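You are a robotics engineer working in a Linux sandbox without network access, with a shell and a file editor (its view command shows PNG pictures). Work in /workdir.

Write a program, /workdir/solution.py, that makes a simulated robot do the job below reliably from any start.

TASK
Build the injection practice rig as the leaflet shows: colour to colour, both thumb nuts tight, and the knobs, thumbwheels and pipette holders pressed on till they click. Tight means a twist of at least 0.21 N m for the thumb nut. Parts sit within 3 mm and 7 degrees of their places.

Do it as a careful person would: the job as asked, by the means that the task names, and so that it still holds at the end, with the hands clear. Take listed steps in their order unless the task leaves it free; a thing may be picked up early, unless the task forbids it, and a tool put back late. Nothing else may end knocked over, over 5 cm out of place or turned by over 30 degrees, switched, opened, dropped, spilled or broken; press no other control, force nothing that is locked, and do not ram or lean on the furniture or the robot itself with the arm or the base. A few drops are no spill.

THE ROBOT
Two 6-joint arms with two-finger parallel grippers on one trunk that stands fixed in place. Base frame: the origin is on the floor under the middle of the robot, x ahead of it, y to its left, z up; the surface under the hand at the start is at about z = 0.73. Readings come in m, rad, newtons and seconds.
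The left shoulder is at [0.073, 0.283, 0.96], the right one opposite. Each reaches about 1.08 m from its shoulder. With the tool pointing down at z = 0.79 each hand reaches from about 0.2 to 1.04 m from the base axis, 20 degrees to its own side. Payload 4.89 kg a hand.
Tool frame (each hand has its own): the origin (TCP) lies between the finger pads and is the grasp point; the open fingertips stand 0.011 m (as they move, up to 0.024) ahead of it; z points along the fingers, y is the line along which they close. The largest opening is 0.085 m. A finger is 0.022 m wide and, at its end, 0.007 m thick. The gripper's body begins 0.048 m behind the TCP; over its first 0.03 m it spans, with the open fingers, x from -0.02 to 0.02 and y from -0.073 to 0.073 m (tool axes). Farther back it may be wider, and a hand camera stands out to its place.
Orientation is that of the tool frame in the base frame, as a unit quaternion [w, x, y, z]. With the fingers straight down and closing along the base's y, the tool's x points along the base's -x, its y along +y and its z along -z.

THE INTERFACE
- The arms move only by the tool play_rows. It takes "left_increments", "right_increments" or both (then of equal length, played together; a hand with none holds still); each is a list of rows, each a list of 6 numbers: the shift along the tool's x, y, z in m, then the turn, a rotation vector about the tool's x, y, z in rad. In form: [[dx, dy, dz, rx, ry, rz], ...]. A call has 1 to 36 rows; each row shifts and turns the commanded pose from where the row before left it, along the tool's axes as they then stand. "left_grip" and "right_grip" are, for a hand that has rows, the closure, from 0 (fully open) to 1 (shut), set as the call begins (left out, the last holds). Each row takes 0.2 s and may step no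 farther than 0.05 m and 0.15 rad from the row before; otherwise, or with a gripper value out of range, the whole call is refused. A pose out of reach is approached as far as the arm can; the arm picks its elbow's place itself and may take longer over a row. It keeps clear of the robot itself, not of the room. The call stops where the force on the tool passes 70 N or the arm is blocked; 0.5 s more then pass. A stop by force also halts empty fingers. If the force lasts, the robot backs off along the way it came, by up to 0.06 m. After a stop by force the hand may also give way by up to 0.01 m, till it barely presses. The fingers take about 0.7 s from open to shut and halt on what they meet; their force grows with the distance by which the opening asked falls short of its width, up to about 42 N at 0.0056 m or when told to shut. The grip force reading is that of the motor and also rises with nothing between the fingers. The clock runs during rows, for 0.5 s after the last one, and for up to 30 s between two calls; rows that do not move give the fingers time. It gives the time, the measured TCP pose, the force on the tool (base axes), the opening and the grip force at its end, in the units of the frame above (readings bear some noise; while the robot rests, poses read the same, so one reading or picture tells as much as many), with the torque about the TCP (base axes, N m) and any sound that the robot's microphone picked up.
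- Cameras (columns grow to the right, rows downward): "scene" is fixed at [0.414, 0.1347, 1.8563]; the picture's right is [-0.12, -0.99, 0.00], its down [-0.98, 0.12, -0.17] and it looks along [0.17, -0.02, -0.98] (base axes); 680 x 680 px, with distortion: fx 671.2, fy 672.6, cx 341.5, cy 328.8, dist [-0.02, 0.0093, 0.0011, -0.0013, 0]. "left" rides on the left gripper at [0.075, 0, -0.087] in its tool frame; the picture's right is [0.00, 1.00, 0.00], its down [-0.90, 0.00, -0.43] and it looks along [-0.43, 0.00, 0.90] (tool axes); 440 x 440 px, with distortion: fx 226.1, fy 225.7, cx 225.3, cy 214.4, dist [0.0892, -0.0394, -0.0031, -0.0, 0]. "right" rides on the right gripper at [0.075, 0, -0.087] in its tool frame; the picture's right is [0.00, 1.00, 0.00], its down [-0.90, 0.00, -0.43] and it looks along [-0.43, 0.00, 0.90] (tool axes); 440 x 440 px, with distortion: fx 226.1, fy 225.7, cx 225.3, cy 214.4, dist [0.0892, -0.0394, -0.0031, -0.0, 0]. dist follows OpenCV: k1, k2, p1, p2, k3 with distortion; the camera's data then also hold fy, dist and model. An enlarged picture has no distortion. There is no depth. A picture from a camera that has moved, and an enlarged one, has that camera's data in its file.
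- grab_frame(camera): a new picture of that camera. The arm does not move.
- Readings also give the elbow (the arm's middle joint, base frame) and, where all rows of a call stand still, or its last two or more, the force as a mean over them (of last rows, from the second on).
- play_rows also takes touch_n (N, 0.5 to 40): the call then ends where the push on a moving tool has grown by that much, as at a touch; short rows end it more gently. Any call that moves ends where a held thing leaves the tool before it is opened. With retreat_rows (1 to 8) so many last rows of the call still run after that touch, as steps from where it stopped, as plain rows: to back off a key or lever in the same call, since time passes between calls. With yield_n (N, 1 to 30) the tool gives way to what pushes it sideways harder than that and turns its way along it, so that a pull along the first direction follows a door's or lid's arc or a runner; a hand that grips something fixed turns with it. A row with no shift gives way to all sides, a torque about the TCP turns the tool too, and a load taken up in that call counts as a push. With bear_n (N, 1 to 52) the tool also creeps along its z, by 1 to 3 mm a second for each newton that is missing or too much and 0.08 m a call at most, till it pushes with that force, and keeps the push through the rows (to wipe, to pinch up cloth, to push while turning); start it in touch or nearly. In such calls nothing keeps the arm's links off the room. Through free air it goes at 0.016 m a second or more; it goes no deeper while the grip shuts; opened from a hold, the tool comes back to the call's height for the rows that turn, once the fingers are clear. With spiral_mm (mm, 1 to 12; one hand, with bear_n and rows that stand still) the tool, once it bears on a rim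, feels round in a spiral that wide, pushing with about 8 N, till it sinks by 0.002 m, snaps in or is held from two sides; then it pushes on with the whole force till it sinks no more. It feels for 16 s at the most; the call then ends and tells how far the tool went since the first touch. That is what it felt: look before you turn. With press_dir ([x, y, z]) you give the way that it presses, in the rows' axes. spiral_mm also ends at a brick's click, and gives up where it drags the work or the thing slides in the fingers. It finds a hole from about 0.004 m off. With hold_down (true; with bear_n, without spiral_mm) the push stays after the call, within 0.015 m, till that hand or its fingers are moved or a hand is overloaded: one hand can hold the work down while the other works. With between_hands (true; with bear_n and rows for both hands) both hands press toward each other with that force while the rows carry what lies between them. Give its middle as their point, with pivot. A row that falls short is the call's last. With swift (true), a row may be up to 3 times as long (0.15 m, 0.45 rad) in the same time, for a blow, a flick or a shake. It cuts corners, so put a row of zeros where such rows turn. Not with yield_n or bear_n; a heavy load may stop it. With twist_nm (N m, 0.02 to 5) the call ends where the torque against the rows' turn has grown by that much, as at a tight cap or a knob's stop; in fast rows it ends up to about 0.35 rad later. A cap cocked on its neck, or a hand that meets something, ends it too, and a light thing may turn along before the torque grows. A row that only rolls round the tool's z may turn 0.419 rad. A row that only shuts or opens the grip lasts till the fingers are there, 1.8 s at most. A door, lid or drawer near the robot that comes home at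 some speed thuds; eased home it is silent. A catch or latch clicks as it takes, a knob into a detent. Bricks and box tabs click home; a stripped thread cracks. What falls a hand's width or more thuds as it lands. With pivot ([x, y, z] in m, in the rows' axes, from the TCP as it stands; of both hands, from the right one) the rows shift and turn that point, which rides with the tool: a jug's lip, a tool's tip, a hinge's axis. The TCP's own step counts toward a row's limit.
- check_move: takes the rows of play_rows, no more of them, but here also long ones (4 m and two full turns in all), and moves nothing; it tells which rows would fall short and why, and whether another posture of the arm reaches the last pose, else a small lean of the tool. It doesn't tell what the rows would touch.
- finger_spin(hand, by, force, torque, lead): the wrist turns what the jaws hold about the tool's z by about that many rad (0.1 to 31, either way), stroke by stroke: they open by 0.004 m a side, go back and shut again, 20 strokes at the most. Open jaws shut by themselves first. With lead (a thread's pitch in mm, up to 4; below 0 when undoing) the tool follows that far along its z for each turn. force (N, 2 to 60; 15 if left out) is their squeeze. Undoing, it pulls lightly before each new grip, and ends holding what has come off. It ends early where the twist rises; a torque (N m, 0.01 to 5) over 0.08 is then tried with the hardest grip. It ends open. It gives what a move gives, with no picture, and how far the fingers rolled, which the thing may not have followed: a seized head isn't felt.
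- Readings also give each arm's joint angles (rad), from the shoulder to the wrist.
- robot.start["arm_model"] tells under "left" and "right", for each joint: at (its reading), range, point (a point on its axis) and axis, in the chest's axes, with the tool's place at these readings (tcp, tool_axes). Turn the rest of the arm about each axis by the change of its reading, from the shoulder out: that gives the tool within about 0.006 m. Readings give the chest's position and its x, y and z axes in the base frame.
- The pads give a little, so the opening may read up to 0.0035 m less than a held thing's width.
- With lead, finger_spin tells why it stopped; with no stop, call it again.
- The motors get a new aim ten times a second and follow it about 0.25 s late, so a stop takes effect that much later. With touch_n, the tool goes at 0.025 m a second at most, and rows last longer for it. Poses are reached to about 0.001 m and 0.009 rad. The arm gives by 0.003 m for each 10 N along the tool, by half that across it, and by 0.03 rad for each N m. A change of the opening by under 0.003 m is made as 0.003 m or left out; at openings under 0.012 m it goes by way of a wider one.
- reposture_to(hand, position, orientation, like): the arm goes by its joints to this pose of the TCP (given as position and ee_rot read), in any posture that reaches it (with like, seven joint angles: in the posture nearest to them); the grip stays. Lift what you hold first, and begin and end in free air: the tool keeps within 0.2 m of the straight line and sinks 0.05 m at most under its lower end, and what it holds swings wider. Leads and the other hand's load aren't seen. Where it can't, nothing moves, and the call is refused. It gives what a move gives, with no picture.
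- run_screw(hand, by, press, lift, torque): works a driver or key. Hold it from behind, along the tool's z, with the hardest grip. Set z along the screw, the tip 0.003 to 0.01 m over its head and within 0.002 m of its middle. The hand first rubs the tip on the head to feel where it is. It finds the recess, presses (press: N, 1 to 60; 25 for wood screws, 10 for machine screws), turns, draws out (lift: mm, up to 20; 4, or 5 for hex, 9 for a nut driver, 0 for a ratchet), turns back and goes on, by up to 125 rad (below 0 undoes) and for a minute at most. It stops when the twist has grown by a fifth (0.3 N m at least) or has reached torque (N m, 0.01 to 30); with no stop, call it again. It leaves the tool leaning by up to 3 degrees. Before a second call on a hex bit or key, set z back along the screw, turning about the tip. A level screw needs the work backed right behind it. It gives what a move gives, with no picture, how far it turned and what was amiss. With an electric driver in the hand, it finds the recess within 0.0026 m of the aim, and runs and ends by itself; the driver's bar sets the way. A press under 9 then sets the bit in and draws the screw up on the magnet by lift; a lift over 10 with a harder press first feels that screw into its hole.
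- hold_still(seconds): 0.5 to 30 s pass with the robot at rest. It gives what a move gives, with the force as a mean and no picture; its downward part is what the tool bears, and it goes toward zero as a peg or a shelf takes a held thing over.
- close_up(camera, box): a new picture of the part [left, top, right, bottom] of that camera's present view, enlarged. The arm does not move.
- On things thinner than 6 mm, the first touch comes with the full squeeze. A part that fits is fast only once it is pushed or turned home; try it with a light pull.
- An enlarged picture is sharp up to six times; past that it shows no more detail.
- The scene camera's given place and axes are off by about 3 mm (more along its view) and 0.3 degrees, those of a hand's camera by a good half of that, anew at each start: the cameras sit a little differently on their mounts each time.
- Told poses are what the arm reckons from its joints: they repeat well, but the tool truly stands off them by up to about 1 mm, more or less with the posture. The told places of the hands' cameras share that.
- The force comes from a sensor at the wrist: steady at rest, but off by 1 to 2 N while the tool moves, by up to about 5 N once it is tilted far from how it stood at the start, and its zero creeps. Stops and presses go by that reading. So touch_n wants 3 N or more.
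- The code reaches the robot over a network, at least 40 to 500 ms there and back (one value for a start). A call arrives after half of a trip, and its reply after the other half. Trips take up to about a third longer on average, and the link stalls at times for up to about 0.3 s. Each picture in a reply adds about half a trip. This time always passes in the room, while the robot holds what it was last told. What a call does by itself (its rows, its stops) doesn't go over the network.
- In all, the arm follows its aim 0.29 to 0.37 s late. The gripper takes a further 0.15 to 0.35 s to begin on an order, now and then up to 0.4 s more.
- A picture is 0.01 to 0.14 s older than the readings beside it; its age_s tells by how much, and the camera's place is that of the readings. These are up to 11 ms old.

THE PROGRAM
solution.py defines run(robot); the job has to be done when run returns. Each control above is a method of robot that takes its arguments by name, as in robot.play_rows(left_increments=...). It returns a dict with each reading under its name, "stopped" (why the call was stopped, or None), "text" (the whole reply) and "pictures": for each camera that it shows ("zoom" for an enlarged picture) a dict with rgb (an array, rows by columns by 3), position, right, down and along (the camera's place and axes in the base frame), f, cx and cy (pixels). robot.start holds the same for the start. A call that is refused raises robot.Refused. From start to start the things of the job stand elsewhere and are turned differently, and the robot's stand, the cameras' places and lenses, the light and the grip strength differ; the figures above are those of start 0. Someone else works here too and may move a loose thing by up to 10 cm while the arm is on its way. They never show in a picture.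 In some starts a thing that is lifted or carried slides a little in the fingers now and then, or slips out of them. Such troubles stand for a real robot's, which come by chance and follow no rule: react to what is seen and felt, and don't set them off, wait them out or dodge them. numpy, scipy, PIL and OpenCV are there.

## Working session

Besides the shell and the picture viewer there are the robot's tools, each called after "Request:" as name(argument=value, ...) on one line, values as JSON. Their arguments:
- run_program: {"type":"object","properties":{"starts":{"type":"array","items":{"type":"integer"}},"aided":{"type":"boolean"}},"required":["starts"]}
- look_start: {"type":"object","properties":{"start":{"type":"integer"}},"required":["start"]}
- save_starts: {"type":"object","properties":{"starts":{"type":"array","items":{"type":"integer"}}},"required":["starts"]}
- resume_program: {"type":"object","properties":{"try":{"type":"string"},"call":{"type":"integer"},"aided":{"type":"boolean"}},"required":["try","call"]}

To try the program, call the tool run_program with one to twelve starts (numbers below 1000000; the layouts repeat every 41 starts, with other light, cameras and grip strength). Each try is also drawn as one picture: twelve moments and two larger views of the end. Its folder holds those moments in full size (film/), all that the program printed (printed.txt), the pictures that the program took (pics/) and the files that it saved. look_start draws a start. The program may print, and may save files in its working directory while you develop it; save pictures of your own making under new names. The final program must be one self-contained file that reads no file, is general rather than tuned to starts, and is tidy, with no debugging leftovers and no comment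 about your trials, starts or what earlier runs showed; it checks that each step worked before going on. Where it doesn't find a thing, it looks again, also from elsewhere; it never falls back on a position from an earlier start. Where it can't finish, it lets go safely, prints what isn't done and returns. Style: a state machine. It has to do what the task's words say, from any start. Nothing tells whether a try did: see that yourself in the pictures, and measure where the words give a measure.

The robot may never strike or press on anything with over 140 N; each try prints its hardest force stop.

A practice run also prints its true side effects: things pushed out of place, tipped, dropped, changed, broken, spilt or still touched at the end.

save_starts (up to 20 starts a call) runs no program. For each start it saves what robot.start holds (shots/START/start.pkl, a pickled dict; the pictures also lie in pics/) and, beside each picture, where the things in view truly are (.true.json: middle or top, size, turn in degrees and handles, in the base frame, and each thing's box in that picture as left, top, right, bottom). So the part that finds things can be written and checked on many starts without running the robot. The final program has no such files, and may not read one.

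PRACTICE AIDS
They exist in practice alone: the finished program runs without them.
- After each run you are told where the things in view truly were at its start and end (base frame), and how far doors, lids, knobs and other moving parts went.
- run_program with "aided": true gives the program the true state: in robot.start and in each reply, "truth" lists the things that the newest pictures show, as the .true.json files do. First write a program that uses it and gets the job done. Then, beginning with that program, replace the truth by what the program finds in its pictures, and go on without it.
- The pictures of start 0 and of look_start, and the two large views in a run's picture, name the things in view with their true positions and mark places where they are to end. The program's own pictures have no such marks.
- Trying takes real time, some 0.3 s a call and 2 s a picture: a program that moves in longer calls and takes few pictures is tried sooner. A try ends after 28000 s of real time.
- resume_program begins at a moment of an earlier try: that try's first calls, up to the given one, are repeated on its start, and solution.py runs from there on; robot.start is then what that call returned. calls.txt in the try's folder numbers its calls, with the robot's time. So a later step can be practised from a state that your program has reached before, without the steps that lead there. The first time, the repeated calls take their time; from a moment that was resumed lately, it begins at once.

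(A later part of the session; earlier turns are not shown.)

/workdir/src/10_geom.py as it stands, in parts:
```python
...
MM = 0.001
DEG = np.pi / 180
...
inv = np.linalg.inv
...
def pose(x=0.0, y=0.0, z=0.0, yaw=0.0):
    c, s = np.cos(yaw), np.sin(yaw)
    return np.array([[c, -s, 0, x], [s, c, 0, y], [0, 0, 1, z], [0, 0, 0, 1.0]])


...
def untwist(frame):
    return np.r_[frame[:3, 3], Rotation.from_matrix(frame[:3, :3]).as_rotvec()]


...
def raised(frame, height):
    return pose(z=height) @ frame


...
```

```bash
cd /workdir && cat src/50_room.py && sed -n 1,230p src/60_job.py
```

```text
# ---------------------------------------------------------------- the room and the free space in it

LEFT_WALL, BACK_WALL = 0.822, 0.82
AMPLE = 0.03


class Thing:
    def __init__(self, kind, frame):
        self.kind, self.frame = kind, frame
        self.seated = False

    def surroundings(self, margin):
        """Points round the thing, for framing a picture of it."""
        skin = self.kind.shape.skin
        return apply(self.frame, list(itertools.product(*zip(skin.min(0) - margin, skin.max(0) + margin))))


class Room:
    """Where everything stands, and how near a pose of an arm comes to it."""

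    def __init__(self, bench, leaflet):
        self.bench, self.leaflet = bench, leaflet
        self.things = []

    def blockers(self, but=()):
        return [(t.kind.shape, t.frame) for t in self.things if t not in but]

    def to_fixtures(self, points):
        inside = apply(inv(self.bench), points)
        walls = min(LEFT_WALL - inside[:, 1].max(), BACK_WALL - inside[:, 0].max())
        return min(walls - 0.004, LEAFLET.shape.distance(apply(inv(self.leaflet), points)), inside[:, 2].min() + 0.01)

    def to_things(self, points, but=()):
        least = AMPLE
        points = points[points[:, 2] < BENCH_Z + 0.16]
        for thing in self.things:
            near = points[norm(points[:, :2] - thing.frame[:2, 3], axis=1) < thing.kind.shape.radius + least]
            if len(near) and thing not in but:
                least = min(least, thing.kind.shape.distance(apply(inv(thing.frame), near)))
        return least

    def clearance(self, arm, tool, opening, but=(), load=None):
        """The least gap round an arm at this pose, up to AMPLE; below zero if it hits something or does not reach."""
        posture = arm.posture(tool)
        if posture is None:
            return -1.0
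        joints = [*posture[:3], tool[:3, 3] - TOOL_LENGTH * tool[:3, 2]]
        links = np.vstack([np.linspace(a, b, 4) for a, b in zip(joints, joints[1:])])
        least = min(self.to_fixtures(links) - 0.06, links[:, 2].min() - BENCH_Z - 0.15)
        if least < 0:
            return least
        skin = [hand_shape(round(opening / MM)).skin, CAMERA.skin] + ([] if load is None else [load])
        points = apply(tool, np.vstack(skin))
        return min(least, self.to_fixtures(points), self.to_things(points, but))

    def route(self, arm, goal, opening, but=(), load=None):
        """Corners of a low, free way from where the arm is to the goal; None if there is none."""
        start = arm.tool
        hub = np.array([0.55, 0.2 * arm.side, 0])
        ends = [(end[:3, 3], min(self.clearance(arm, end, opening, but, load), 0.018) - 0.004) for end in (start, goal)]

        def is_free(a, b):
            for tool in arm.course(a, b, 0.025, 0.2):
                need = min(0.014, *(gap + 0.1 * norm(tool[:3, 3] - end) for end, gap in ends))
                if self.clearance(arm, tool, opening, but, load) < max(need, -0.02):
                    return False
            return True

        def away(end, height, pull):
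            way = (hub - end[:3, 3]) * (1, 1, 0)
            return pose(*(way * min(pull / (norm(way) + 1e-6), 1) + (0, 0, max(height - end[2, 3], 0)))) @ end

        if is_free(start, goal):
            return [goal]
        low = min(start[2, 3], goal[2, 3])
        for pull in (0, 0.06, 0.15, 0.4):
            for height in low + np.array([0.03, 0.06, 0.09, 0.12, 0.16, 0.22, 0.3]):
                for before, after in dict.fromkeys([(pull, 0), (0, pull), (pull, pull)]):
                    corners = [start, away(start, height, before), away(goal, height, after), goal]
                    if all(is_free(corners[i], corners[i + 1]) for i in (1, 0, 2)):
                        return [b for a, b in zip(corners, corners[1:]) if not np.allclose(a, b)]
        return None

    def viewpoint(self, arm, target, distance, yaw, keep_yaw=0.3):
        """A free pose that points the tool at the target, as upright and as near this yaw as can be."""
        choices = itertools.product(np.arange(-180, 180, 20) * DEG, np.arange(-45, 46, 7.5) * DEG)
        for turn, tilt in sorted(choices, key=lambda c: keep_yaw * abs(c[0]) + abs(c[1])):
            tool = tool_pose(target, yaw + turn, tilt) @ pose(z=-distance)
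            if self.clearance(arm, tool, FULL_OPENING) > 0.02:
                return tool
        return None


def grasp_pose(kind, yaw, tilt, height, shift=0.0, skew=0.0):
    """The tool round a thing, in the thing's frame, with the lower corner of its fingertips at this height."""
    tool = tool_pose([0, 0, 0], yaw + skew, tilt)
    corner = np.array([-0.011 * np.sign(tilt), 0, fingertip(kind.widths[yaw])])
    middle = apply(tool, corner * (min(0.7, 2 * abs(tilt)), 1, 1))
    tool[:3, 3] = shift * np.cos(yaw) - middle[0], shift * np.sin(yaw) - middle[1], height - apply(tool, corner)[2]
    return tool


# ---------------------------------------------------------------- the job

class Step:
    """One part of the leaflet: its kind, the step that it stands on (None for the base) and its place on that."""

    def __init__(self, kind, side, support, x, y, z, yaw=0.0):
        self.kind, self.side, self.support = kind, side, support
        self.place = pose(x * MM, y * MM, z * MM, yaw)
        self.thing = None
        self.name = kind.name + (f" on the {side} side" if side else "")


def leaflet_steps():
    insert = Step(INSERT, None, None, 0, 30, 19)
    rows = []
    for colour, s in SIDES.items():
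        outward = 0 if s > 0 else np.pi
        coarse = Step(COARSE[colour], colour, None, 131 * s, 13, 29)
        gold = Step(GOLD, colour, None, 119 * s, 30, 69, outward)
        barrel = Step(BARREL[colour], colour, None, 70 * s, -42, 15.5)
        rows.append([Step(RISER, colour, None, 130 * s, 30, 15, outward), coarse,
                     Step(FINE, colour, None, 130 * s, 30, 51, outward), gold,
                     Step(NUT, colour, None, 140 * s, 30, 81), Step(KNOB, colour, coarse, 9 * s, -19, 22),
                     Step(HOLDER[colour], colour, gold, -33, 0, 12, np.pi), barrel,
                     Step(WHEEL, colour, barrel, 0, 0, 46)])
    return [insert, Step(DISH, None, insert, 0, 0, 10), *itertools.chain(*zip(*rows))]


class Grasp:
    """A way to take a thing: the arm, the tool in the thing's frame, the jaws' opening on the way in, and what they will hold."""

    def __init__(self, arm, tool, width, opening):
        self.arm, self.tool, self.width, self.opening = arm, tool, width, min(opening, FULL_OPENING)
        self.spot = None


class Trouble(Exception):
    """Something that the job cannot get past."""


ON_BENCH = (3, 3, 0.01, 0.01, 0.01, 10)
HOVER = 0.05


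class Job:
    """The state machine. Each state is a method that does one thing, checks it, and returns the next state."""

    def __init__(self, robot):
        self.robot = robot
        self.arms = [Arm(robot, "left"), Arm(robot, "right")]
        self.arm = self.room = self.base = self.step = self.thing = self.grasp = self.held = None
        self.steps = leaflet_steps()
        self.tries = collections.Counter()

    def run(self, state=None):
        state = state or self.look_round
        while state:
            try:
                state = state()
            except Trouble as trouble:
                print("stopping:", trouble)
                state = None

    # ------------------------------------------------------------ helpers

    def use(self, arm):
        """Makes this the working arm, with the other one out of its way."""
        for other in self.arms:
            if other is not arm and norm(other.tool[:3, 3] - other.rest[:3, 3]) > 0.02:
                self.arm = other
                self.travel(other.rest)
        self.arm = arm

    def travel(self, goal, opening=None):
        arm = self.arm
        load = None if self.held is None else apply(self.held, self.thing.kind.shape.skin)
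        but = () if self.held is None else (self.thing,)
        corners = self.room.route(arm, goal, max(opening or 0, arm.opening), but, load)
        if corners is None:
            raise Trouble("no free way")
        return arm.move(*corners, opening=opening)

    def seat(self, step):
        support = step.support
        if support is None:
            return self.base.frame @ step.place
        return (support.thing.frame if support.thing and support.thing.seated else self.seat(support)) @ step.place

    def candidates(self, kind, views, middle, half, count, yaws=None, layers=None, but=()):
        """Poses of a kind near a place, each fitted to the views and with its merit, best first."""
        layers = {} if layers is None else layers
        key = round(middle[2] + kind.face, 4), kind.cell
        if key not in layers:
            layers[key] = Layer(views, (*middle[:2], key[0]), half, kind.cell)
        blockers = self.room.blockers(but)
        found = []
        for frame, _ in layers[key].search(kind, count, yaws):
            for flip in {RISER: (0, np.pi), FINE: (0, np.pi), DISH: (-0.35, 0, 0.35)}.get(kind, (0,)):
                fitted = fit(views, kind.shape, frame @ pose(yaw=flip), ON_BENCH, np.array([2, 1.2, 0.7, 0.5]) * kind.cell / 0.0015, blockers)
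                edges, colours, _ = agreement(views, kind.shape, fitted, blockers, 0.4 * kind.cell / MM)
                found.append((edges * min(0.4 + 1.5 * colours, 1), fitted))
        return sorted(found, key=lambda f: -f[0])

    # ------------------------------------------------------------ states: taking stock

    def look_round(self):
        """Finds the bench, and with it the walls, and the leaflet, before anything moves."""
        size = len(self.robot.start["pictures"]["scene"]["rgb"])
        views = [View(self.robot.close_up(camera="scene", box=[0, 0, size, size])["pictures"]["zoom"])]
        views += [arm.look() for arm in self.arms]
        frame = Layer(views, (0.55, 0.15, BENCH_Z), 0.8, BENCH.cell).search(BENCH, 1, np.arange(-20, 20, 0.7) * DEG)[0][0]
        bench = fit(views, BENCH.shape, frame, (10, 10, 0.1, 0.01, 0.01, 1), (10, 6, 4, 4))
        layer = Layer(views, apply(bench, [0.58, 0.37, LEAFLET.face]), 0.15, LEAFLET.cell)
        lines = layer.search(LEAFLET, 8, yaw_of(bench) + np.arange(-18, 18, 0.7) * DEG)
        frames = [fit(views, LEAFLET.shape, frame @ pose(y=slide), (5, 20, 0.1, 0.01, 0.01, 1), (12, 6, 4, 4))
                  for frame, _ in lines for slide in (-0.016, 0, 0.016)]
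        self.room = Room(bench, max(frames, key=lambda f: agreement(views, LEAFLET.shape, f, reach=4)[0]))
        return self.survey

    def survey(self):
        room, views = self.room, []
        for arm, y in zip(self.arms[::-1], (0.14, 0.58)):
            self.use(arm)
            for x in (0.18, 0.54):
                self.travel(room.viewpoint(arm, apply(room.bench, [x, y, 0]), 0.33, np.pi))
                for dx, dy in itertools.product((-0.09, 0.09), (-0.11, 0.11)):
                    tile = [(x + dx + i, y + dy + j, 0.01) for i in (-0.125, 0.125) for j in (-0.135, 0.135)]
                    views.append(arm.look_at(apply(room.bench, tile)))
        middle = apply(room.bench, [0.36, 0.36, 0])
        self.base = Thing(BASE, self.candidates(BASE, views, middle, 0.42, 2)[0][1])
        for arm in self.arms:
            self.use(arm)
            close = []
            for yaw in (110, 180, 250):
                self.travel(room.viewpoint(arm, apply(self.base.frame, [0, 0, 0.015]), 0.21, yaw * DEG, 3))
                close.append(arm.look_at(self.base.surroundings(0)))
            self.base.frame = calibrate(arm, close, BASE.shape, self.base.frame)
            views += close
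        room.leaflet = fit(views, LEAFLET.shape, room.leaflet, (5, 8, 0.1, 0.01, 0.01, 1), (8, 5, 3, 2))
        room.things.append(self.base)
        rack = Thing(RACK, self.candidates(RACK, views, middle, 0.42, 4)[0][1])
        room.things.append(rack)
        ends = [rack.frame @ pose(yaw=flip) @ pose(-0.097, 0, 0.06) for flip in (0, np.pi)]
        for kind in HOLDER.values():
            found = []
            for end in ends:
                for frame, _ in Layer(views, apply(end, [0, 0, kind.face]), 0.04, kind.cell).search(kind, 2, yaw_of(end) + np.arange(-15, 16, 5) * DEG):
                    frame = fit(views, kind.shape, frame @ pitch(5 * DEG), (3, 3, 2, 1, 3, 5), (2.5, 1.5, 1, 0.7))
                    edges, colours, _ = agreement(views, kind.shape, frame)
                    found.append((edges * colours, frame))
            room.things.append(Thing(kind, max(found, key=lambda f: f[0])[1]))
        wanted = collections.Counter(step.kind for step in self.steps if step.kind not in HOLDER.values())
        layers, found = {}, []
        for kind, count in wanted.items():
            found += [(merit, kind, frame) for merit, frame in self.candidates(kind, views, middle, 0.46, count + 4, layers=layers)]
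        for merit, kind, frame in sorted(found, key=lambda f: -f[0]):
            skin = apply(frame, kind.shape.skin)
            if wanted[kind] and merit > 0.4 and room.to_things(0.7 * skin + 0.3 * skin.mean(0)) > 0 and room.to_fixtures(skin) > 0:
                wanted[kind] -= 1
                room.things.append(Thing(kind, frame))
        self.trace('survey', found=found, missing=[k.name for k in +wanted])
        return self.next_step

    # ------------------------------------------------------------ states: one part

    def next_step(self):
        self.step = next((s for s in self.steps if not (s.thing and s.thing.seated)), None)
        if self.step is None:
            return self.finish
        loose = [t for t in self.room.things if t.kind is self.step.kind and not t.seated]
        if not loose:
            raise Trouble("missing " + self.step.name)
        self.thing = self.step.thing = min(loose, key=lambda t: SIDES.get(self.step.side, 0) * t.frame[1, 3])
        self.tries.clear()
        return self.plan

    def seat_tools(self, arm, held, opening):
        """The ways in which the held part can stand on its seat, each with its merit and the part's turn there; best first."""
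        kind, seat = self.step.kind, self.seat(self.step)
        but = [self.thing] + ([self.base] if self.step.support is None and kind.depth > 0.02 else [])
        ways = []
        for turn in np.arange(0, 360, 30) * DEG if kind.is_round else (0,):
            tool = seat @ pose(yaw=turn) @ inv(held)
            gap = min(self.room.clearance(arm, raised(tool, h), opening, [*but, *self.supports()]) for h in (0, kind.depth + HOVER))
            if gap > 0.002:
                ways.append((min(gap, 0.012) / 0.012 - 0.1 * abs(arm.posture(tool)[3]), turn))
        return sorted(ways, reverse=True)

    def supports(self):
        """What the fingers are meant to come close to when the part goes on."""
        if self.step.kind in (INSERT, DISH):
            return [self.base, self.steps[0].thing]
        return [s.thing for s in self.steps if s.thing and s.side == self.step.side and s.kind is GOLD and self.step.kind is not KNOB] + (
            [self.step.support.thing] if self.step.support else [])

    def grasp_gap(self, grasp, frame):
        return min(self.room.clearance(grasp.arm, raised(frame @ grasp.tool, h), grasp.opening, [self.thing]) for h in (0, HOVER))

    def direct_grasp(self, frame):
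        """The best upright grasp with which the part can go straight to its seat."""
        kind, best = self.step.kind, (-np.inf, None)
        tilts = (0,)
        for arm, (yaw, width), tilt in itertools.product(self.arms, kind.widths.items(), tilts):
            grasp = Grasp(arm, grasp_pose(kind, yaw, tilt, kind.grip), width, width + 0.014)
            gap = self.grasp_gap(grasp, frame)
            if gap > 0.003:
                merit = min(gap, 0.012) / 0.012 + 0.3 * (arm is self.arm) - 10 * width - 0.1 * abs(arm.posture(frame @ grasp.tool)[3])
                if merit + 1 > best[0]:
                    ways = self.seat_tools(arm, inv(grasp.tool), width + 0.008)
                    if ways and merit + ways[0][0] > best[0]:
                        best = merit + ways[0][0], grasp
        return best[1]

    def staging_grasp(self):
        """A grasp, tilted if need be, and a free spot to which it can bring the part within easy reach."""
        kind, frame = self.step.kind, self.thing.frame
        height = kind.grip if kind.face > 0.04 else 0.002
        skews, shifts = ((0,), (0,)) if kind.is_round else (np.array([0, -10, 10, -20, 20]) * DEG, (0, -0.01, 0.01))
        choices = itertools.product(self.arms, kind.widths, np.arange(-20, 56, 5) * DEG, shifts, skews, (0.014, 0.007))
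        priced = sorted(((abs(c[2]) + 15 * abs(c[3]) + 3 * abs(c[4]) + 20 * (0.014 - c[5]) + 2 * kind.widths[c[1]], i, c)
                         for i, c in enumerate(choices)))
        ranked = []
        for cost, i, (arm, yaw, tilt, shift, skew, room) in priced:
            if ranked and 1 - cost < max(ranked)[0] - 0.2:
                break
            width = kind.widths[yaw] / np.cos(skew) + 0.022 * abs(np.tan(skew))
            grasp = Grasp(arm, grasp_pose(kind, yaw, tilt, height, shift, skew), width, width + room)
            gap = self.grasp_gap(grasp, frame)
```

```bash
cd /workdir && sed -n 231,440p src/60_job.py; cat dev/hook.py; cat tmp/sh.py; ls runs | tail -8; cat runs/011_start1/trace.txt | cut -c1-200 | tail -40
```

```text
            if gap > 0.0005 and width + 0.006 < FULL_OPENING:
                ranked.append((min(gap, 0.008) / 0.008 - cost, -i, grasp))
        for _, _, grasp in sorted(ranked, reverse=True)[:6]:
            grasp.spot = self.free_spot(grasp)
            if grasp.spot is not None:
                return grasp
        return None

    def free_spot(self, grasp):
        """The nearest clear place on the bench where this grasp can set the part down and an upright one can take it."""
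        kind, frame = self.step.kind, self.thing.frame
        places = [apply(self.room.bench, (x, y, 0)) for x in np.arange(0.07, 0.5, 0.03) for y in np.arange(0.04, 0.64, 0.03)]
        ring = np.array(around(kind.shape.radius / MM, 5, 16) + [(0, 0, 5)]) * MM
        for room in (0.025, 0.012):
            for place in sorted(places, key=lambda p: norm(p[:2] - frame[:2, 3]))[:None]:
                if self.room.to_things(ring + place, [self.thing]) > room:
                    for turn in (0, 0.7, -0.7):
                        spot = pose(*place, yaw_of(frame) + turn)
                        if self.grasp_gap(grasp, spot) > 0.006 and all(
                                self.direct_grasp(pose(*slack) @ spot) for slack in ((0.008, 0.008), (0.008, -0.008))):
                            return spot
        return None

    def plan(self):
        self.grasp = self.direct_grasp(self.thing.frame) or self.staging_grasp()
        if self.grasp is None:
            raise Trouble("no way to take the " + self.step.name)
        return self.approach

    def approach(self):
        thing, grasp, kind = self.thing, self.grasp, self.step.kind
        self.use(grasp.arm)
        self.travel(raised(thing.frame @ grasp.tool, HOVER), grasp.opening)
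        views = [self.arm.look_at(thing.surroundings(0.012))]
        if kind in HOLDER.values():
            frame = fit(views, kind.shape, thing.frame, (2, 2, 1, 1, 2, 3), (2, 1.2, 0.7, 0.5))
            found = [(agreement(views, kind.shape, frame)[0], frame)]
        else:
            found = self.candidates(kind, views, (*thing.frame[:2, 3], BENCH_Z), kind.shape.radius + 0.015, 2, but=[thing])
        self.trace('approach', views=views, found=found)
        if not found or found[0][0] < 0.35:
            return self.search
        frame = found[0][1]
        if kind.is_round:
            turn = wrap(yaw_of(thing.frame) - yaw_of(frame))
            frame = frame @ pose(yaw=np.round(turn / kind.turn) * kind.turn if kind.turn else turn)
        turned = abs(wrap(yaw_of(frame) - yaw_of(thing.frame)))
        moved, thing.frame = apart(frame, thing.frame), frame
        return self.plan if moved > 0.006 or turned > 0.15 else self.take

    def take(self):
        arm, grasp = self.arm, self.grasp
        tool = self.thing.frame @ grasp.tool
        arm.move(raised(tool, self.step.kind.face + 0.004 - self.step.kind.grip))
        if arm.lower(tool[2, 3], 6):
            raise Trouble("touched on the way down")
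        arm.grip(grasp.width - 0.004 if self.step.kind is DISH else 0)
        self.held = inv(grasp.tool)
        self.trace('gripped')
        arm.move(raised(tool, 0.03), step=0.015)
        if not self.holds():
            return self.search
        return self.carry if grasp.spot is None else self.set_down

    def holds(self):
        """Whether the part is still between the fingers."""
        arm = self.arm
        self.thing.frame = arm.tool @ self.held
        if "left the tool" in (arm.stopped or "") or arm.opening < self.grasp.width - 0.005:
            self.held = None
        return self.held is not None

    def search(self):
        thing, kind, room, arm = self.thing, self.step.kind, self.room, self.arm
        self.tries["search"] += 1
        if self.tries["search"] > 4:
            raise Trouble("cannot find the " + self.step.name)
        middle = np.array([*thing.frame[:2, 3], BENCH_Z])
        room.things.remove(thing)
        self.travel(room.viewpoint(arm, middle, 0.2, tool_angles(arm.tool)[0]), FULL_OPENING)
        views = [arm.look_at(middle + [(dx + i, dy + j, 0.01) for i in (-0.09, 0.09) for j in (-0.09, 0.09)])
                 for dx, dy in itertools.product((-0.07, 0.07), repeat=2)]
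        found = [(merit, frame) for merit, frame in self.candidates(kind, views, middle, 0.18, 5)
                 if room.to_things(apply(frame, 0.7 * kind.shape.skin + 0.3 * kind.shape.skin.mean(0))) > 0]
        room.things.append(thing)
        self.trace('search', views=views, found=found)
        if not found or found[0][0] < 0.6:
            raise Trouble("cannot find the " + self.step.name)
        thing.frame = found[0][1]
        return self.plan

    def in_hand(self, views):
        kind = self.step.kind
        frame = fit(views, kind.shape, self.arm.tool @ self.held, (1.5, 0.5, 0.7, 0.5, 2, 0.5), (2, 1.2, 0.7, 0.5, 0.4),
                    axes=self.arm.tool)
        merit = agreement(views, kind.shape, frame)[0]
        self.trace('in hand', views=views, found=[(merit, frame)], shift=untwist(inv(self.arm.tool) @ frame @ inv(self.held)))
        self.held = inv(self.arm.tool) @ frame
        self.thing.frame = frame

    def set_down(self):
        arm, grasp = self.arm, self.grasp
        tool = grasp.spot @ grasp.tool
        self.travel(raised(tool, 0.02))
        if not self.holds():
            return self.search
        arm.lower(tool[2, 3] - 0.002, 4)
        arm.grip(grasp.opening)
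        self.thing.frame, self.held = grasp.spot, None
        arm.move(raised(tool, HOVER))
        return self.plan

    def carry(self):
        ways = self.seat_tools(self.arm, self.held, self.grasp.width + 0.008)
        self.turn = ways[0][1]
        self.travel(raised(self.seat(self.step) @ pose(yaw=self.turn) @ inv(self.held), self.step.kind.depth + 0.03))
        return self.align if self.holds() else self.search

    def shift_base(self, frame):
        change = frame @ inv(self.base.frame)
        for thing in self.room.things:
            if thing.seated or thing is self.base:
                thing.frame = change @ thing.frame

    def align(self):
        arm, step, kind = self.arm, self.step, self.step.kind
        self.thing.frame = arm.tool @ self.held
        mouth = Thing(kind, raised(self.seat(step), kind.depth - kind.face))
        views = [arm.look_at(self.base.surroundings(0)),
                 arm.look_at(np.vstack([self.thing.surroundings(0.004), mouth.surroundings(0)]))]
        self.in_hand(views[1:])
        blockers = self.room.blockers([self.base])
        frame = fit(views, BASE.shape, self.base.frame, (2, 2, 0.7, 0.1, 0.1, 0.7), (3, 2, 1, 0.7, 0.5), blockers)
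        self.trace('base', views=views, shape=BASE.shape, blockers=blockers, found=[(agreement(views, BASE.shape, frame, blockers)[0], frame)], shift=untwist(inv(self.base.frame) @ frame))
        self.shift_base(frame)
        if step.support:
            support = step.support.thing
            blockers = self.room.blockers([support])
            frame = fit(views, support.kind.shape, support.frame, (0.7, 0.7, 0.2, 0.3, 0.3, 1.5), (1.5, 1, 0.7, 0.5), blockers)
            self.trace('support', views=views[1:], shape=support.kind.shape, blockers=blockers, found=[(agreement(views, support.kind.shape, frame, blockers)[0], frame)], shift=untwist(inv(support.frame) @ frame))
            support.frame = frame
        return self.insert

    def insert(self):
        arm, kind = self.arm, self.step.kind
        seat = self.seat(self.step)
        tool = pose(*seat[:3, 3], yaw_of(seat) + self.turn) @ inv(self.held)
        arm.move(raised(tool, kind.depth + 0.004))
        self.trace('above', shift=untwist(inv(raised(tool, kind.depth + 0.004)) @ arm.tool))
        touched = arm.lower(tool[2, 3] - 0.003, 8)
        short = arm.tool[2, 3] - tool[2, 3]
        self.trace('lowered', touched=touched, short=short * 1000, force=arm.force, shift=untwist(inv(tool) @ arm.tool))
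        if not self.holds():
            return self.search
        if kind.fix == "press":
            return self.press
        if kind.fix == "screw":
            return self.screw
        if short > 0.002:
            self.tries["insert"] += 1
            if self.tries["insert"] > 2:
                raise Trouble("stuck")
            arm.move(raised(tool, kind.depth + 0.03), step=0.02)
            return self.align
        return self.release

    def press(self):
        arm = self.arm
        z = arm.tool[2, 3]
        for force in (20, 35, 50):
            arm.play([arm.tool] * 6, bear_n=force)
            self.trace('pressed', force=arm.force, sank=(z - arm.tool[2, 3]) * 1000, text=arm.text.split('chest axes')[1][50:])
            if 'click' in arm.text:
                break
        return self.release

    def screw(self):
        arm = self.arm
        z = arm.tool[2, 3]
        for _ in range(3):
            arm.read(self.robot.finger_spin(hand=arm.name, by=25, force=20, torque=0.3, lead=1.5))
            self.trace('spun', force=arm.force, sank=(z - arm.tool[2, 3]) * 1000, text=arm.text.split('chest axes')[1][50:])
            if arm.stopped:
                break
        return self.release

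    def release(self):
        arm = self.arm
        arm.grip(self.grasp.width + 0.008)
        self.thing.frame, self.held = self.seat(self.step), None
        arm.move(raised(arm.tool, HOVER), step=0.02)
        return self.verify

    def verify(self):
        thing, kind = self.thing, self.step.kind
        views = [self.arm.look_at(thing.surroundings(0.008))]
        blockers = self.room.blockers([thing])
        frame = fit(views, kind.shape, thing.frame, (1, 1, 1.5, 1, 1, 2), (2, 1.2, 0.7, 0.5), blockers)
        self.trace('verify', views=views, blockers=blockers, found=[(agreement(views, kind.shape, frame, blockers)[0], frame)], shift=untwist(inv(thing.frame) @ frame))
        thing.frame, thing.seated = frame, True
        return self.next_step

    def finish(self):
        self.use(None)
        return None


def run(robot):
    Job(robot).run()


import pickle, time, traceback, os
_LOG = open('trace.txt', 'w'); _CALLS = open('moves.txt', 'w'); _N = [0, 0]; _T0 = time.time()
def _fmt(v):
    if isinstance(v, np.ndarray): return '[' + ' '.join(f'{x:.2f}' for x in v.ravel()) + ']'
    if isinstance(v, float): return f'{v:.2f}'
    return str(v).replace('\n', ' | ')
def _overlay(view, shape, frame, blockers, size=440):
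    im = cv2.resize(np.clip(view.image, 0, 255).astype(np.uint8)[:, :, ::-1], (size, size)); k = size / view.size
    s = view.edges(shape, frame, 0.0006, blockers) if frame is not None else None
    if s:
        for p, c in zip(view.project(s[0])[0], s[3]):
            cv2.circle(im, tuple((((p + 0.5) * k - 0.5) * 16).astype(int).tolist()), 14, (0, 255, 0) if c > 0.4 else (255, 0, 255), -1, cv2.LINE_AA, 4)
    return im
def _trace(self, tag, views=(), found=None, shape=None, blockers=(), shift=None, **k):
    _N[0] += 1
    out = f'  {_N[0]:3d} {tag}'
    if tag == 'survey':
        out += ' ' + ' '.join(f'{kd.name[:9]}:' + ','.join(f'{m:.2f}'[2:] for m, k2, f in found if k2 is kd and m > 0.45) for kd in dict.fromkeys(f[1] for f in found))
        out += '\n      ' + '; '.join(f'{t.kind.name[:9]} {t.frame[0,3]*1000:.0f} {t.frame[1,3]*1000:.0f} {yaw_of(t.frame)/DEG:.0f}' for t in self.room.things)
        out += '\n      ' + ' '.join(_fmt(untwist(a.correction) / np.repeat([MM, DEG], 3)) for a in self.arms)
    elif found is not None: out += ' merit ' + ' '.join(f'{f[0]:.2f}' for f in found[:3])
    if shift is not None: out += ' shift ' + _fmt(shift / np.repeat([MM, DEG], 3))
    if tag == 'gripped': out += f' {self.arm.name} width {self.arm.opening*1000:.1f} of {self.grasp.width*1000:.0f} angles {_fmt(np.array(tool_angles(self.arm.tool))/DEG)} force {self.arm.force}'
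    out += ''.join(f' {a}={_fmt(b)}' for a, b in k.items())
    print(out, file=_LOG, flush=True)
    for i, v in enumerate(views):
        im = _overlay(v, shape or self.step.kind.shape, found[0][1] if found else None, blockers)
        cv2.putText(im, f'{_N[0]} {tag}', (3, 14), 0, 0.5, (0, 255, 255), 1)
        cv2.imwrite(f't{_N[0]:03d}_{i}.jpg', im, [cv2.IMWRITE_JPEG_QUALITY, 90])
Job.trace = _trace
class _Spy:
    def __init__(s, robot): s.__dict__.update(r=robot, start=robot.start, Refused=robot.Refused, t=0.0)
    def __getattr__(s, name):
        def call(**k):
            r = getattr(s.r, name)(**k); _N[1] += 1; s.__dict__['t'] = r.get('t', s.t)
            if name == 'play_rows' and os.environ.get('X', '1'):
                h = 'left' if 'left_increments' in k else 'right'; print(_N[1], h, len(k[h + '_increments']), {a: b for a, b in k.items() if 'incr' not in a}, r[h + '_position'], r[h + '_ee_rot'], r[h + '_wrist_force'], r[h + '_width'], r['t'], r['stopped'], file=_CALLS, flush=True)
            snd = [l for l in r['text'].split('\n') if 'sound' in l or 'heard' in l]
            if snd or (r.get('stopped') and 'as much as was asked' not in r['stopped']): print(f'      !! call {_N[1]} {name}: {r.get("stopped")} {snd}', file=_LOG, flush=True)
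            return r
        return call
def _wrap(name):
    f = getattr(Job, name)
    def g(self):
        if name == 'next_step':
            print(f'== call {_N[1]} t={self.robot.t:.0f} cpu={time.process_time():.0f} real={time.time()-_T0:.0f}', next((s.name for s in self.steps if not (s.thing and s.thing.seated)), None), file=_LOG, flush=True)
        return f(self)
    g.__name__ = name; setattr(Job, name, g)
_wrap('next_step')
def run(robot):
    try: Job(_Spy(robot)).run()
    except Exception:
        traceback.print_exc(file=_LOG); print(traceback.format_exc()[-600:])
    _LOG.flush()
import sys,glob,cv2,numpy as np
d=glob.glob('/workdir/runs/'+sys.argv[1]+'*')[0] if not sys.argv[1].startswith('/') else sys.argv[1]
fs=[]
for a in sys.argv[2:]:
    lo,hi=(a.split('-')+[a])[:2]
    for i in range(int(lo),int(hi)+1): fs+=sorted(glob.glob(f'{d}/t{i:03d}_*.jpg'))
ims=[cv2.imread(f) for f in fs][:16]; c=min(4,len(ims))
while len(ims)%c: ims.append(ims[0]*0)
cv2.imwrite('/workdir/tmp/a.png',np.vstack([np.hstack(ims[i:i+c]) for i in range(0,len(ims),c)]))
007_start5
008_start0
008_start12
008_start17
009_start1
010_start1
011_start1
011_start4
    1 survey stage ins:85 dish:55 riser:88,83,80,76,60,60,51,51 teal coar:97,52 red coars:90 fine driv:91,88,85,80,49,48 gold arm:95,88,57,57,55,50 thumb nut:85,78,73,51,47,46 knob:94,86,48 teal barr:
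      base 620 281 -84; rack 757 296 108; teal pipe 728 386 -72; red pipet 784 206 111; teal coar 422 485 -163; gold arm 888 618 -50; knob 801 70 0; fine driv 840 -24 -134; red coars 469 58 -71; riser
      [-2.39 -1.45 0.93 -0.04 -0.03 0.04] [0.78 -0.08 1.73 0.17 -0.05 -0.08] missing=[]
== call 38 t=46 cpu=21 real=91 stage insert
    2 approach merit 0.80 0.21
    3 gripped left width 57.8 of 58 angles [-135.08 0.04] force [ 0.2 -0.7 -0.4]
    4 in hand merit 0.79 shift [0.53 0.59 -0.39 -0.14 -0.40 0.00]
    5 base merit 0.89 shift [0.12 0.58 0.60 -0.03 0.01 0.21]
    6 above shift [0.46 0.78 -0.53 0.22 -0.19 0.44]
    7 lowered shift [0.16 0.83 -0.33 0.21 -0.31 0.44] touched=True short=0.33 force=[-0.10 -0.20 0.70]
    8 verify merit 0.85 shift [-0.46 -0.62 0.71 0.19 -0.11 0.00]
== call 53 t=89 cpu=23 real=160 dish
    9 approach merit 0.38 0.38 0.23
   10 gripped left width 38.0 of 38 angles [157.99 0.22] force [-0.5 -1.2  0.1]
   11 in hand merit 0.89 shift [-0.30 -0.12 -0.13 -0.04 0.82 0.19]
   12 base merit 0.91 shift [0.13 -0.58 0.28 -0.05 -0.03 0.01]
   13 support merit 0.80 shift [0.05 0.40 0.00 -0.07 0.03 -0.00]
   14 above shift [-0.11 -0.26 -0.09 -0.00 0.13 0.25]
   15 lowered shift [-0.41 -0.19 0.41 0.11 0.14 0.25] touched=False short=-0.41 force=[-1.00 -0.10 5.00]
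   16 verify merit 0.90 shift [0.12 -0.26 0.65 -0.48 0.20 0.00]
== call 67 t=112 cpu=24 real=203 riser on the teal side
   17 approach merit 0.87 0.65 0.46
   18 gripped left width 25.8 of 26 angles [151.29 0.30] force [ 0.  -1.3 -0.1]
   19 in hand merit 0.89 shift [-0.61 0.24 0.77 -0.14 -0.25 -0.14]
   20 base merit 0.93 shift [-0.17 0.79 -0.29 0.12 -0.13 0.05]
   21 above shift [0.73 0.70 -0.15 0.02 -0.24 0.11]
   22 lowered shift [0.41 -0.42 -66.25 0.02 -0.24 0.11] touched=True short=66.25 force=[0.20 -0.70 0.20]
   23 in hand merit 0.88 shift [0.11 0.10 0.21 -0.06 -0.48 -0.03]
   24 base merit 0.93 shift [-0.00 -0.11 -0.09 0.08 -0.06 0.03]
   25 above shift [0.38 -0.45 0.28 0.32 0.19 0.12]
   26 lowered shift [0.80 -0.42 -66.32 0.32 0.19 0.12] touched=True short=66.32 force=[-0.10 -0.70 0.80]
   27 in hand merit 0.87 shift [0.22 -0.19 -0.14 0.06 -1.40 0.02]
   28 base merit 0.95 shift [-0.05 -0.03 0.11 -0.02 -0.03 -0.04]
   29 above shift [-0.20 -0.36 -0.13 0.31 0.08 0.10]
   30 lowered shift [2.37 -0.61 -66.18 0.24 -0.00 0.09] touched=True short=66.23 force=[-0.30 0.00 0.30]
```

```bash
cd /workdir && python tmp/sh.py 011_start1 17 19 23 27; grep -n "" runs/011_start4/trace.txt | sed -n 20,60p | cut -c1-170; ls runs/011_start1 runs/011_start1/film; tail -20 runs/011_start1/moves.txt | cut -c1-200
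```

```text
20:   16 above shift [-0.02 -0.17 -0.09 0.28 -0.29 -0.16]
21:   17 lowered shift [-0.55 -0.38 0.92 0.17 -0.17 -0.16] touched=False short=-0.91 force=[-1.10 -0.70 5.60]
22:   18 verify merit 0.84 shift [0.35 0.66 -2.02 -1.10 0.79 0.00]
23:== call 77 t=128 cpu=27 real=229 riser on the teal side
24:   19 approach merit 0.88 0.70 0.52
25:   20 gripped right width 25.8 of 26 angles [-76.19 0.00] force [ 0.5 -1.1  0.4]
26:   21 approach merit 0.84 0.63 0.50
27:   22 gripped left width 25.8 of 26 angles [-75.71 0.00] force [-0.5 -0.3  0.8]
28:   23 in hand merit 0.90 shift [-1.10 0.20 0.66 -0.07 -0.44 0.18]
29:   24 base merit 0.90 shift [0.79 -0.24 0.30 -0.02 0.01 0.06]
30:   25 above shift [0.15 -0.23 0.05 -0.28 0.52 0.07]
31:   26 lowered shift [0.26 0.56 -65.35 -0.28 0.52 0.07] touched=True short=65.35 force=[0.10 -0.90 0.60]
32:   27 in hand merit 0.90 shift [-0.28 -0.01 0.24 0.03 0.68 -0.06]
33:   28 base merit 0.91 shift [-0.05 0.22 -0.17 0.02 -0.03 -0.01]
34:   29 above shift [-0.51 -0.20 0.36 -0.03 0.08 0.01]
35:   30 lowered shift [-0.70 -0.32 0.56 -0.10 -0.17 0.01] touched=False short=-0.56 force=[-2.10 -0.20 6.70]
36:   31 verify merit 0.88 shift [-1.19 0.16 -1.07 -0.93 0.45 -0.08]
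37:== call 108 t=186 cpu=29 real=343 riser on the red side
38:   32 approach merit 0.82 0.60 0.36
39:   33 gripped right width 25.8 of 26 angles [-135.70 -0.13] force [ 0.7 -0.5  0.1]
40:   34 in hand merit 0.91 shift [-1.01 -0.02 0.56 -0.10 -0.28 0.27]
41:   35 base merit 0.93 shift [-0.05 0.55 0.24 0.02 0.07 -0.30]
42:   36 above shift [0.50 0.01 0.10 0.37 0.06 0.18]
43:   37 lowered shift [0.72 -0.02 -65.90 0.29 -0.02 0.18] touched=True short=65.90 force=[0.90 -0.50 0.50]
44:   38 in hand merit 0.91 shift [-0.13 0.21 0.14 -0.00 -0.70 0.11]
45:   39 base merit 0.94 shift [-0.01 0.42 -0.28 0.10 0.04 -0.04]
46:   40 above shift [-0.89 0.69 0.01 -0.07 -0.09 -0.24]
47:   41 lowered shift [0.85 0.62 -66.37 -0.07 -0.09 -0.24] touched=True short=66.37 force=[0.30 0.30 0.30]
48:   42 in hand merit 0.91 shift [0.28 -0.01 0.40 0.09 -0.73 -0.14]
49:   43 base merit 0.93 shift [0.08 -0.33 0.04 -0.04 0.02 0.05]
50:   44 above shift [-0.03 -0.37 0.41 -0.03 0.15 0.16]
51:   45 lowered shift [1.93 -0.20 -65.66 -0.03 0.15 0.16] touched=True short=65.69 force=[0.20 0.20 0.10]
runs/011_start1:
calls.txt
film
film.png
moves.txt
pics
printed.txt
solution.py
t002_0.jpg
t004_0.jpg
t005_0.jpg
t005_1.jpg
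t008_0.jpg
t009_0.jpg
t011_0.jpg
t012_0.jpg
t012_1.jpg
t013_0.jpg
t016_0.jpg
t017_0.jpg
t019_0.jpg
t020_0.jpg
t020_1.jpg
t023_0.jpg
t024_0.jpg
t024_1.jpg
t027_0.jpg
t028_0.jpg
t028_1.jpg
trace.txt

runs/011_start1/film:
00_0s.png
01_14s.png
02_25s.png
03_31s.png
04_45s.png
05_73s.png
06_86s.png
07_99s.png
08_111s.png
09_117s.png
10_134s.png
11_141s.png
59 left 4 {} [0.7117, -0.0453, 0.7876] [0.003, 0.195, 0.981, 0.001] [-0.3, -1.0, -0.9] 0.038 100.5 None
60 left 17 {} [0.6496, 0.2841, 0.8212] [0.0, -0.05, 0.999, -0.001] [-0.1, -0.4, 0.2] 0.038 104.8 None
63 left 3 {} [0.6497, 0.284, 0.7959] [0.006, -0.05, 0.999, 0.0] [-0.7, -0.3, -0.4] 0.038 106.8 None
64 left 4 {'touch_n': 8} [0.65, 0.2841, 0.7874] [0.006, -0.05, 0.999, -0.001] [-1.0, -0.1, 5.0] 0.038 108.4 None
65 left 1 {'left_grip': 0.46072684642438455} [0.6499, 0.2841, 0.7874] [0.006, -0.051, 0.999, -0.001] [-0.1, -0.6, -0.4] 0.046 110.7 None
66 left 5 {} [0.6498, 0.2842, 0.8354] [0.006, -0.05, 0.999, -0.001] [0.0, -0.8, -0.9] 0.046 112.5 None
68 left 7 {'left_grip': 0.5310668229777257} [0.4415, 0.306, 0.8112] [0.003, 0.244, 0.97, 0.002] [0.2, -1.0, -0.8] 0.0399 115.0 None
70 left 3 {} [0.4415, 0.3072, 0.7703] [-0.003, 0.248, 0.969, -0.001] [0.5, -0.7, -0.9] 0.0399 116.7 None
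71 left 3 {'touch_n': 6} [0.4417, 0.3072, 0.762] [-0.003, 0.248, 0.969, -0.001] [0.1, -0.8, -0.3] 0.0399 118.1 None
72 left 1 {'left_grip': 1.0} [0.4416, 0.3072, 0.7621] [-0.003, 0.248, 0.969, -0.001] [0.0, -1.3, -0.1] 0.0258 119.7 None
73 left 4 {} [0.4415, 0.3074, 0.7923] [-0.001, 0.248, 0.969, 0.0] [-0.5, -0.9, -0.5] 0.0258 121.3 None
74 left 18 {} [0.6368, 0.4128, 0.8851] [-0.001, 0.741, -0.672, 0.001] [-0.3, -0.6, -0.6] 0.0258 125.7 None
77 left 3 {} [0.6373, 0.412, 0.8597] [-0.001, 0.741, -0.672, 0.001] [0.2, -0.8, -0.5] 0.0258 127.7 None
78 left 13 {'touch_n': 8} [0.6382, 0.4127, 0.8438] [-0.001, 0.741, -0.672, 0.001] [0.2, -0.7, 0.2] 0.0258 129.8 stopped in row 6 (left hand): the force on the tool changed by as much as was asked; the
79 left 5 {} [0.6376, 0.4131, 0.8852] [0.004, 0.744, -0.668, 0.001] [-0.4, 0.0, -1.7] 0.0258 131.6 None
82 left 3 {} [0.6383, 0.4126, 0.8593] [0.002, 0.741, -0.672, 0.009] [0.3, 0.2, -0.7] 0.0258 133.5 None
83 left 13 {'touch_n': 8} [0.638, 0.413, 0.8439] [0.002, 0.741, -0.672, 0.009] [-0.1, -0.7, 0.8] 0.0258 135.6 stopped in row 6 (left hand): the force on the tool changed by as much as was asked; the c
84 left 5 {} [0.6376, 0.4123, 0.8852] [0.002, 0.741, -0.672, 0.005] [0.8, -0.6, -0.8] 0.0258 137.4 None
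87 left 3 {} [0.638, 0.4134, 0.8596] [0.01, 0.741, -0.672, 0.017] [-0.3, -0.5, -0.6] 0.0258 139.3 None
88 left 13 {'touch_n': 8} [0.6381, 0.4133, 0.8437] [0.01, 0.741, -0.672, 0.016] [-0.3, 0.0, 0.3] 0.0258 141.3 stopped in row 6 (left hand): the force on the tool changed by as much as was asked; the c
```

View /workdir/tmp/a.png

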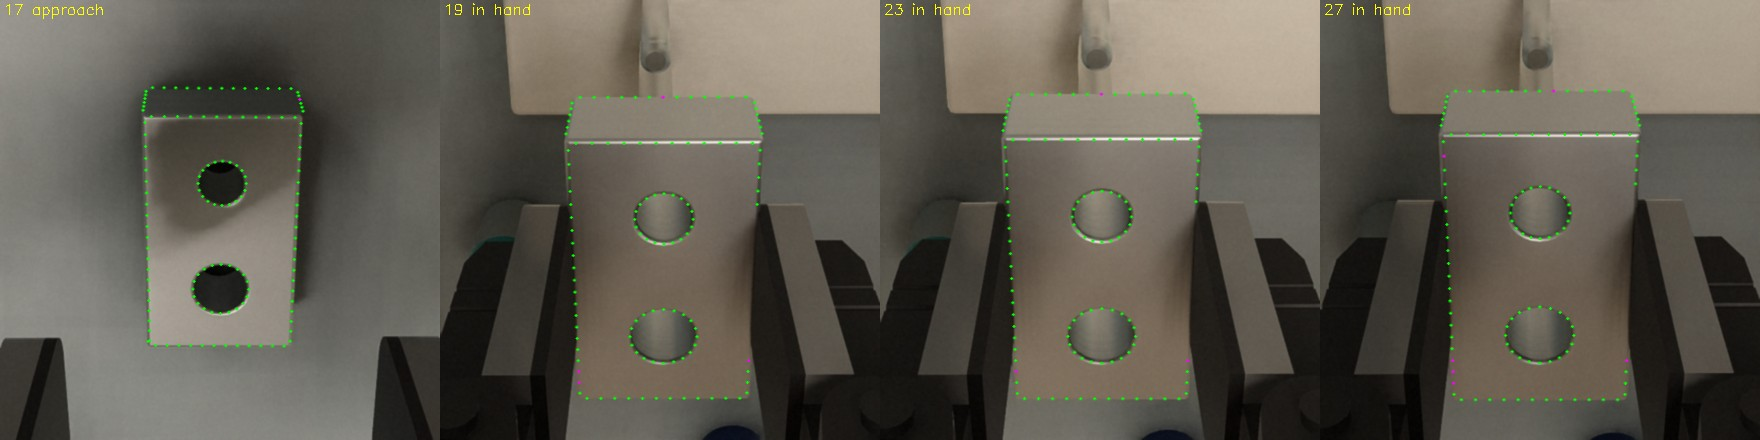

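```bash
cd /workdir && cat build.sh && sed -n 74,80p runs/011_start1/calls.txt | cut -c1-200 && cat > dev/x_probe.py <<'EOF'


def run(robot):
    s = robot.start
    def tool_of(r):
        w, x, y, z = r["left_ee_rot"]; t = pose(*r["left_position"]); t[:3, :3] = Rotation.from_quat([x, y, z, w]).as_matrix(); return t
    cur = [tool_of(s)]; home = cur[0].copy()
    def play(poses, **k):
        chain = [cur[0], *poses]
        r = robot.play_rows(left_increments=[untwist(inv(a) @ b).tolist() for a, b in zip(chain, chain[1:])], **k)
        cur[0] = tool_of(r); return r
    out = open('probe.txt', 'w')
    print('keys', list(s.keys()), file=out)
    offs = [(0, 0)] + [(r * np.cos(a), r * np.sin(a)) for r, n in ((0.8, 6), (1.6, 10)) for a in np.arange(n) * 2 * np.pi / n]
    for dx, dy in offs:
        g = home @ pose(dx * MM, dy * MM)
        play([raised(cur[0], home[2, 3] + 0.004 - cur[0][2, 3]), raised(g, 0.005), g, g])
        a = untwist(inv(home) @ cur[0]) / np.repeat([MM, DEG], 3)
        r = play([raised(cur[0], -d) for d in [0.003, 0.007, 0.011, 0.013, 0.0145, 0.016, 0.0175, 0.019, 0.0205, 0.022, 0.0235, 0.025]], touch_n=3)
        b = untwist(inv(home) @ cur[0]) / np.repeat([MM, DEG], 3)
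        print(f'{dx:5.1f} {dy:5.1f}', np.round(a, 1), np.round(b, 1), r['left_wrist_force'], r['left_ft_torque'], (r['stopped'] or '')[:18], file=out, flush=True)
    print(r['text'], file=out)
EOF
./build.sh dev/x_probe.py
```

```text
#!/bin/bash
cd /workdir; cat src/*.py "$@" > solution.py; python -m py_compile solution.py
74 125.7 s play_rows
75 125.9 s close_up
76 126.1 s close_up
77 127.7 s play_rows
78 129.8 s play_rows
79 131.6 s play_rows
80 131.7 s close_up
```

Request:
resume_program(try="011_start1", call=77, aided=true)

```text
start 1: the program ran to its end; ended at 183 s after 34 calls; force stops 0; side effects: icsi spacer1 is still touched; picture: runs/012_start1/film.png
truly, at the start (base frame, m): injection rig base middle [0.62, 0.281, 0.776], turned -85.0 degrees; riser block middle [0.441, 0.307, 0.737], turned 151.0 degrees; teal coarse drive middle [0.422, 0.485, 0.745], turned -163.0 degrees; fine drive middle [0.468, 0.222, 0.739], turned -29.0 degrees; gold holder arm middle [0.889, 0.618, 0.74], turned 129.0 degrees; teal injector barrel middle [0.674, 0.495, 0.757], turned -106.0 degrees; riser block middle [0.629, -0.013, 0.737], turned 24.0 degrees; red coarse drive middle [0.469, 0.058, 0.745], turned -70.0 degrees; fine drive middle [0.839, -0.024, 0.739], turned 46.0 degrees; gold holder arm middle [0.441, -0.047, 0.74], turned -83.0 degrees; red injector barrel middle [0.55, 0.042, 0.757], turned 162.0 degrees; round stage insert middle [0.457, 0.604, 0.737], turned 37.0 degrees; practice dish middle [0.711, -0.046, 0.736], turned -173.0 degrees; thumb nut middle [0.747, 0.505, 0.738], turned 108.0 degrees; blue drive knob middle [0.594, 0.582, 0.739], turned -160.0 degrees; black injector thumbwheel middle [0.698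, 0.577, 0.738], turned 174.0 degrees
truly, at the end (base frame, m): injection rig base middle [0.62, 0.281, 0.776], turned -85.0 degrees; riser block middle [0.639, 0.41, 0.829], turned -84.0 degrees; teal coarse drive middle [0.422, 0.485, 0.745], turned -163.0 degrees; fine drive middle [0.468, 0.222, 0.739], turned -29.0 degrees; gold holder arm middle [0.889, 0.618, 0.74], turned 129.0 degrees; teal injector barrel middle [0.674, 0.495, 0.757], turned -106.0 degrees; riser block middle [0.629, -0.013, 0.737], turned 24.0 degrees; red coarse drive middle [0.469, 0.058, 0.745], turned -70.0 degrees; fine drive middle [0.839, -0.024, 0.739], turned 46.0 degrees; gold holder arm middle [0.441, -0.047, 0.74], turned -83.0 degrees; red injector barrel middle [0.55, 0.042, 0.757], turned 162.0 degrees; round stage insert middle [0.65, 0.284, 0.756], turned -17.0 degrees; practice dish middle [0.65, 0.284, 0.765], turned -145.0 degrees; thumb nut middle [0.747, 0.505, 0.738], turned 108.0 degrees; blue drive knob middle [0.594, 0.582, 0.739], turned -160.0 degrees; black injector thumbwheel middle [0.698, 0.577, 0.738], turned 174.0 degrees
```

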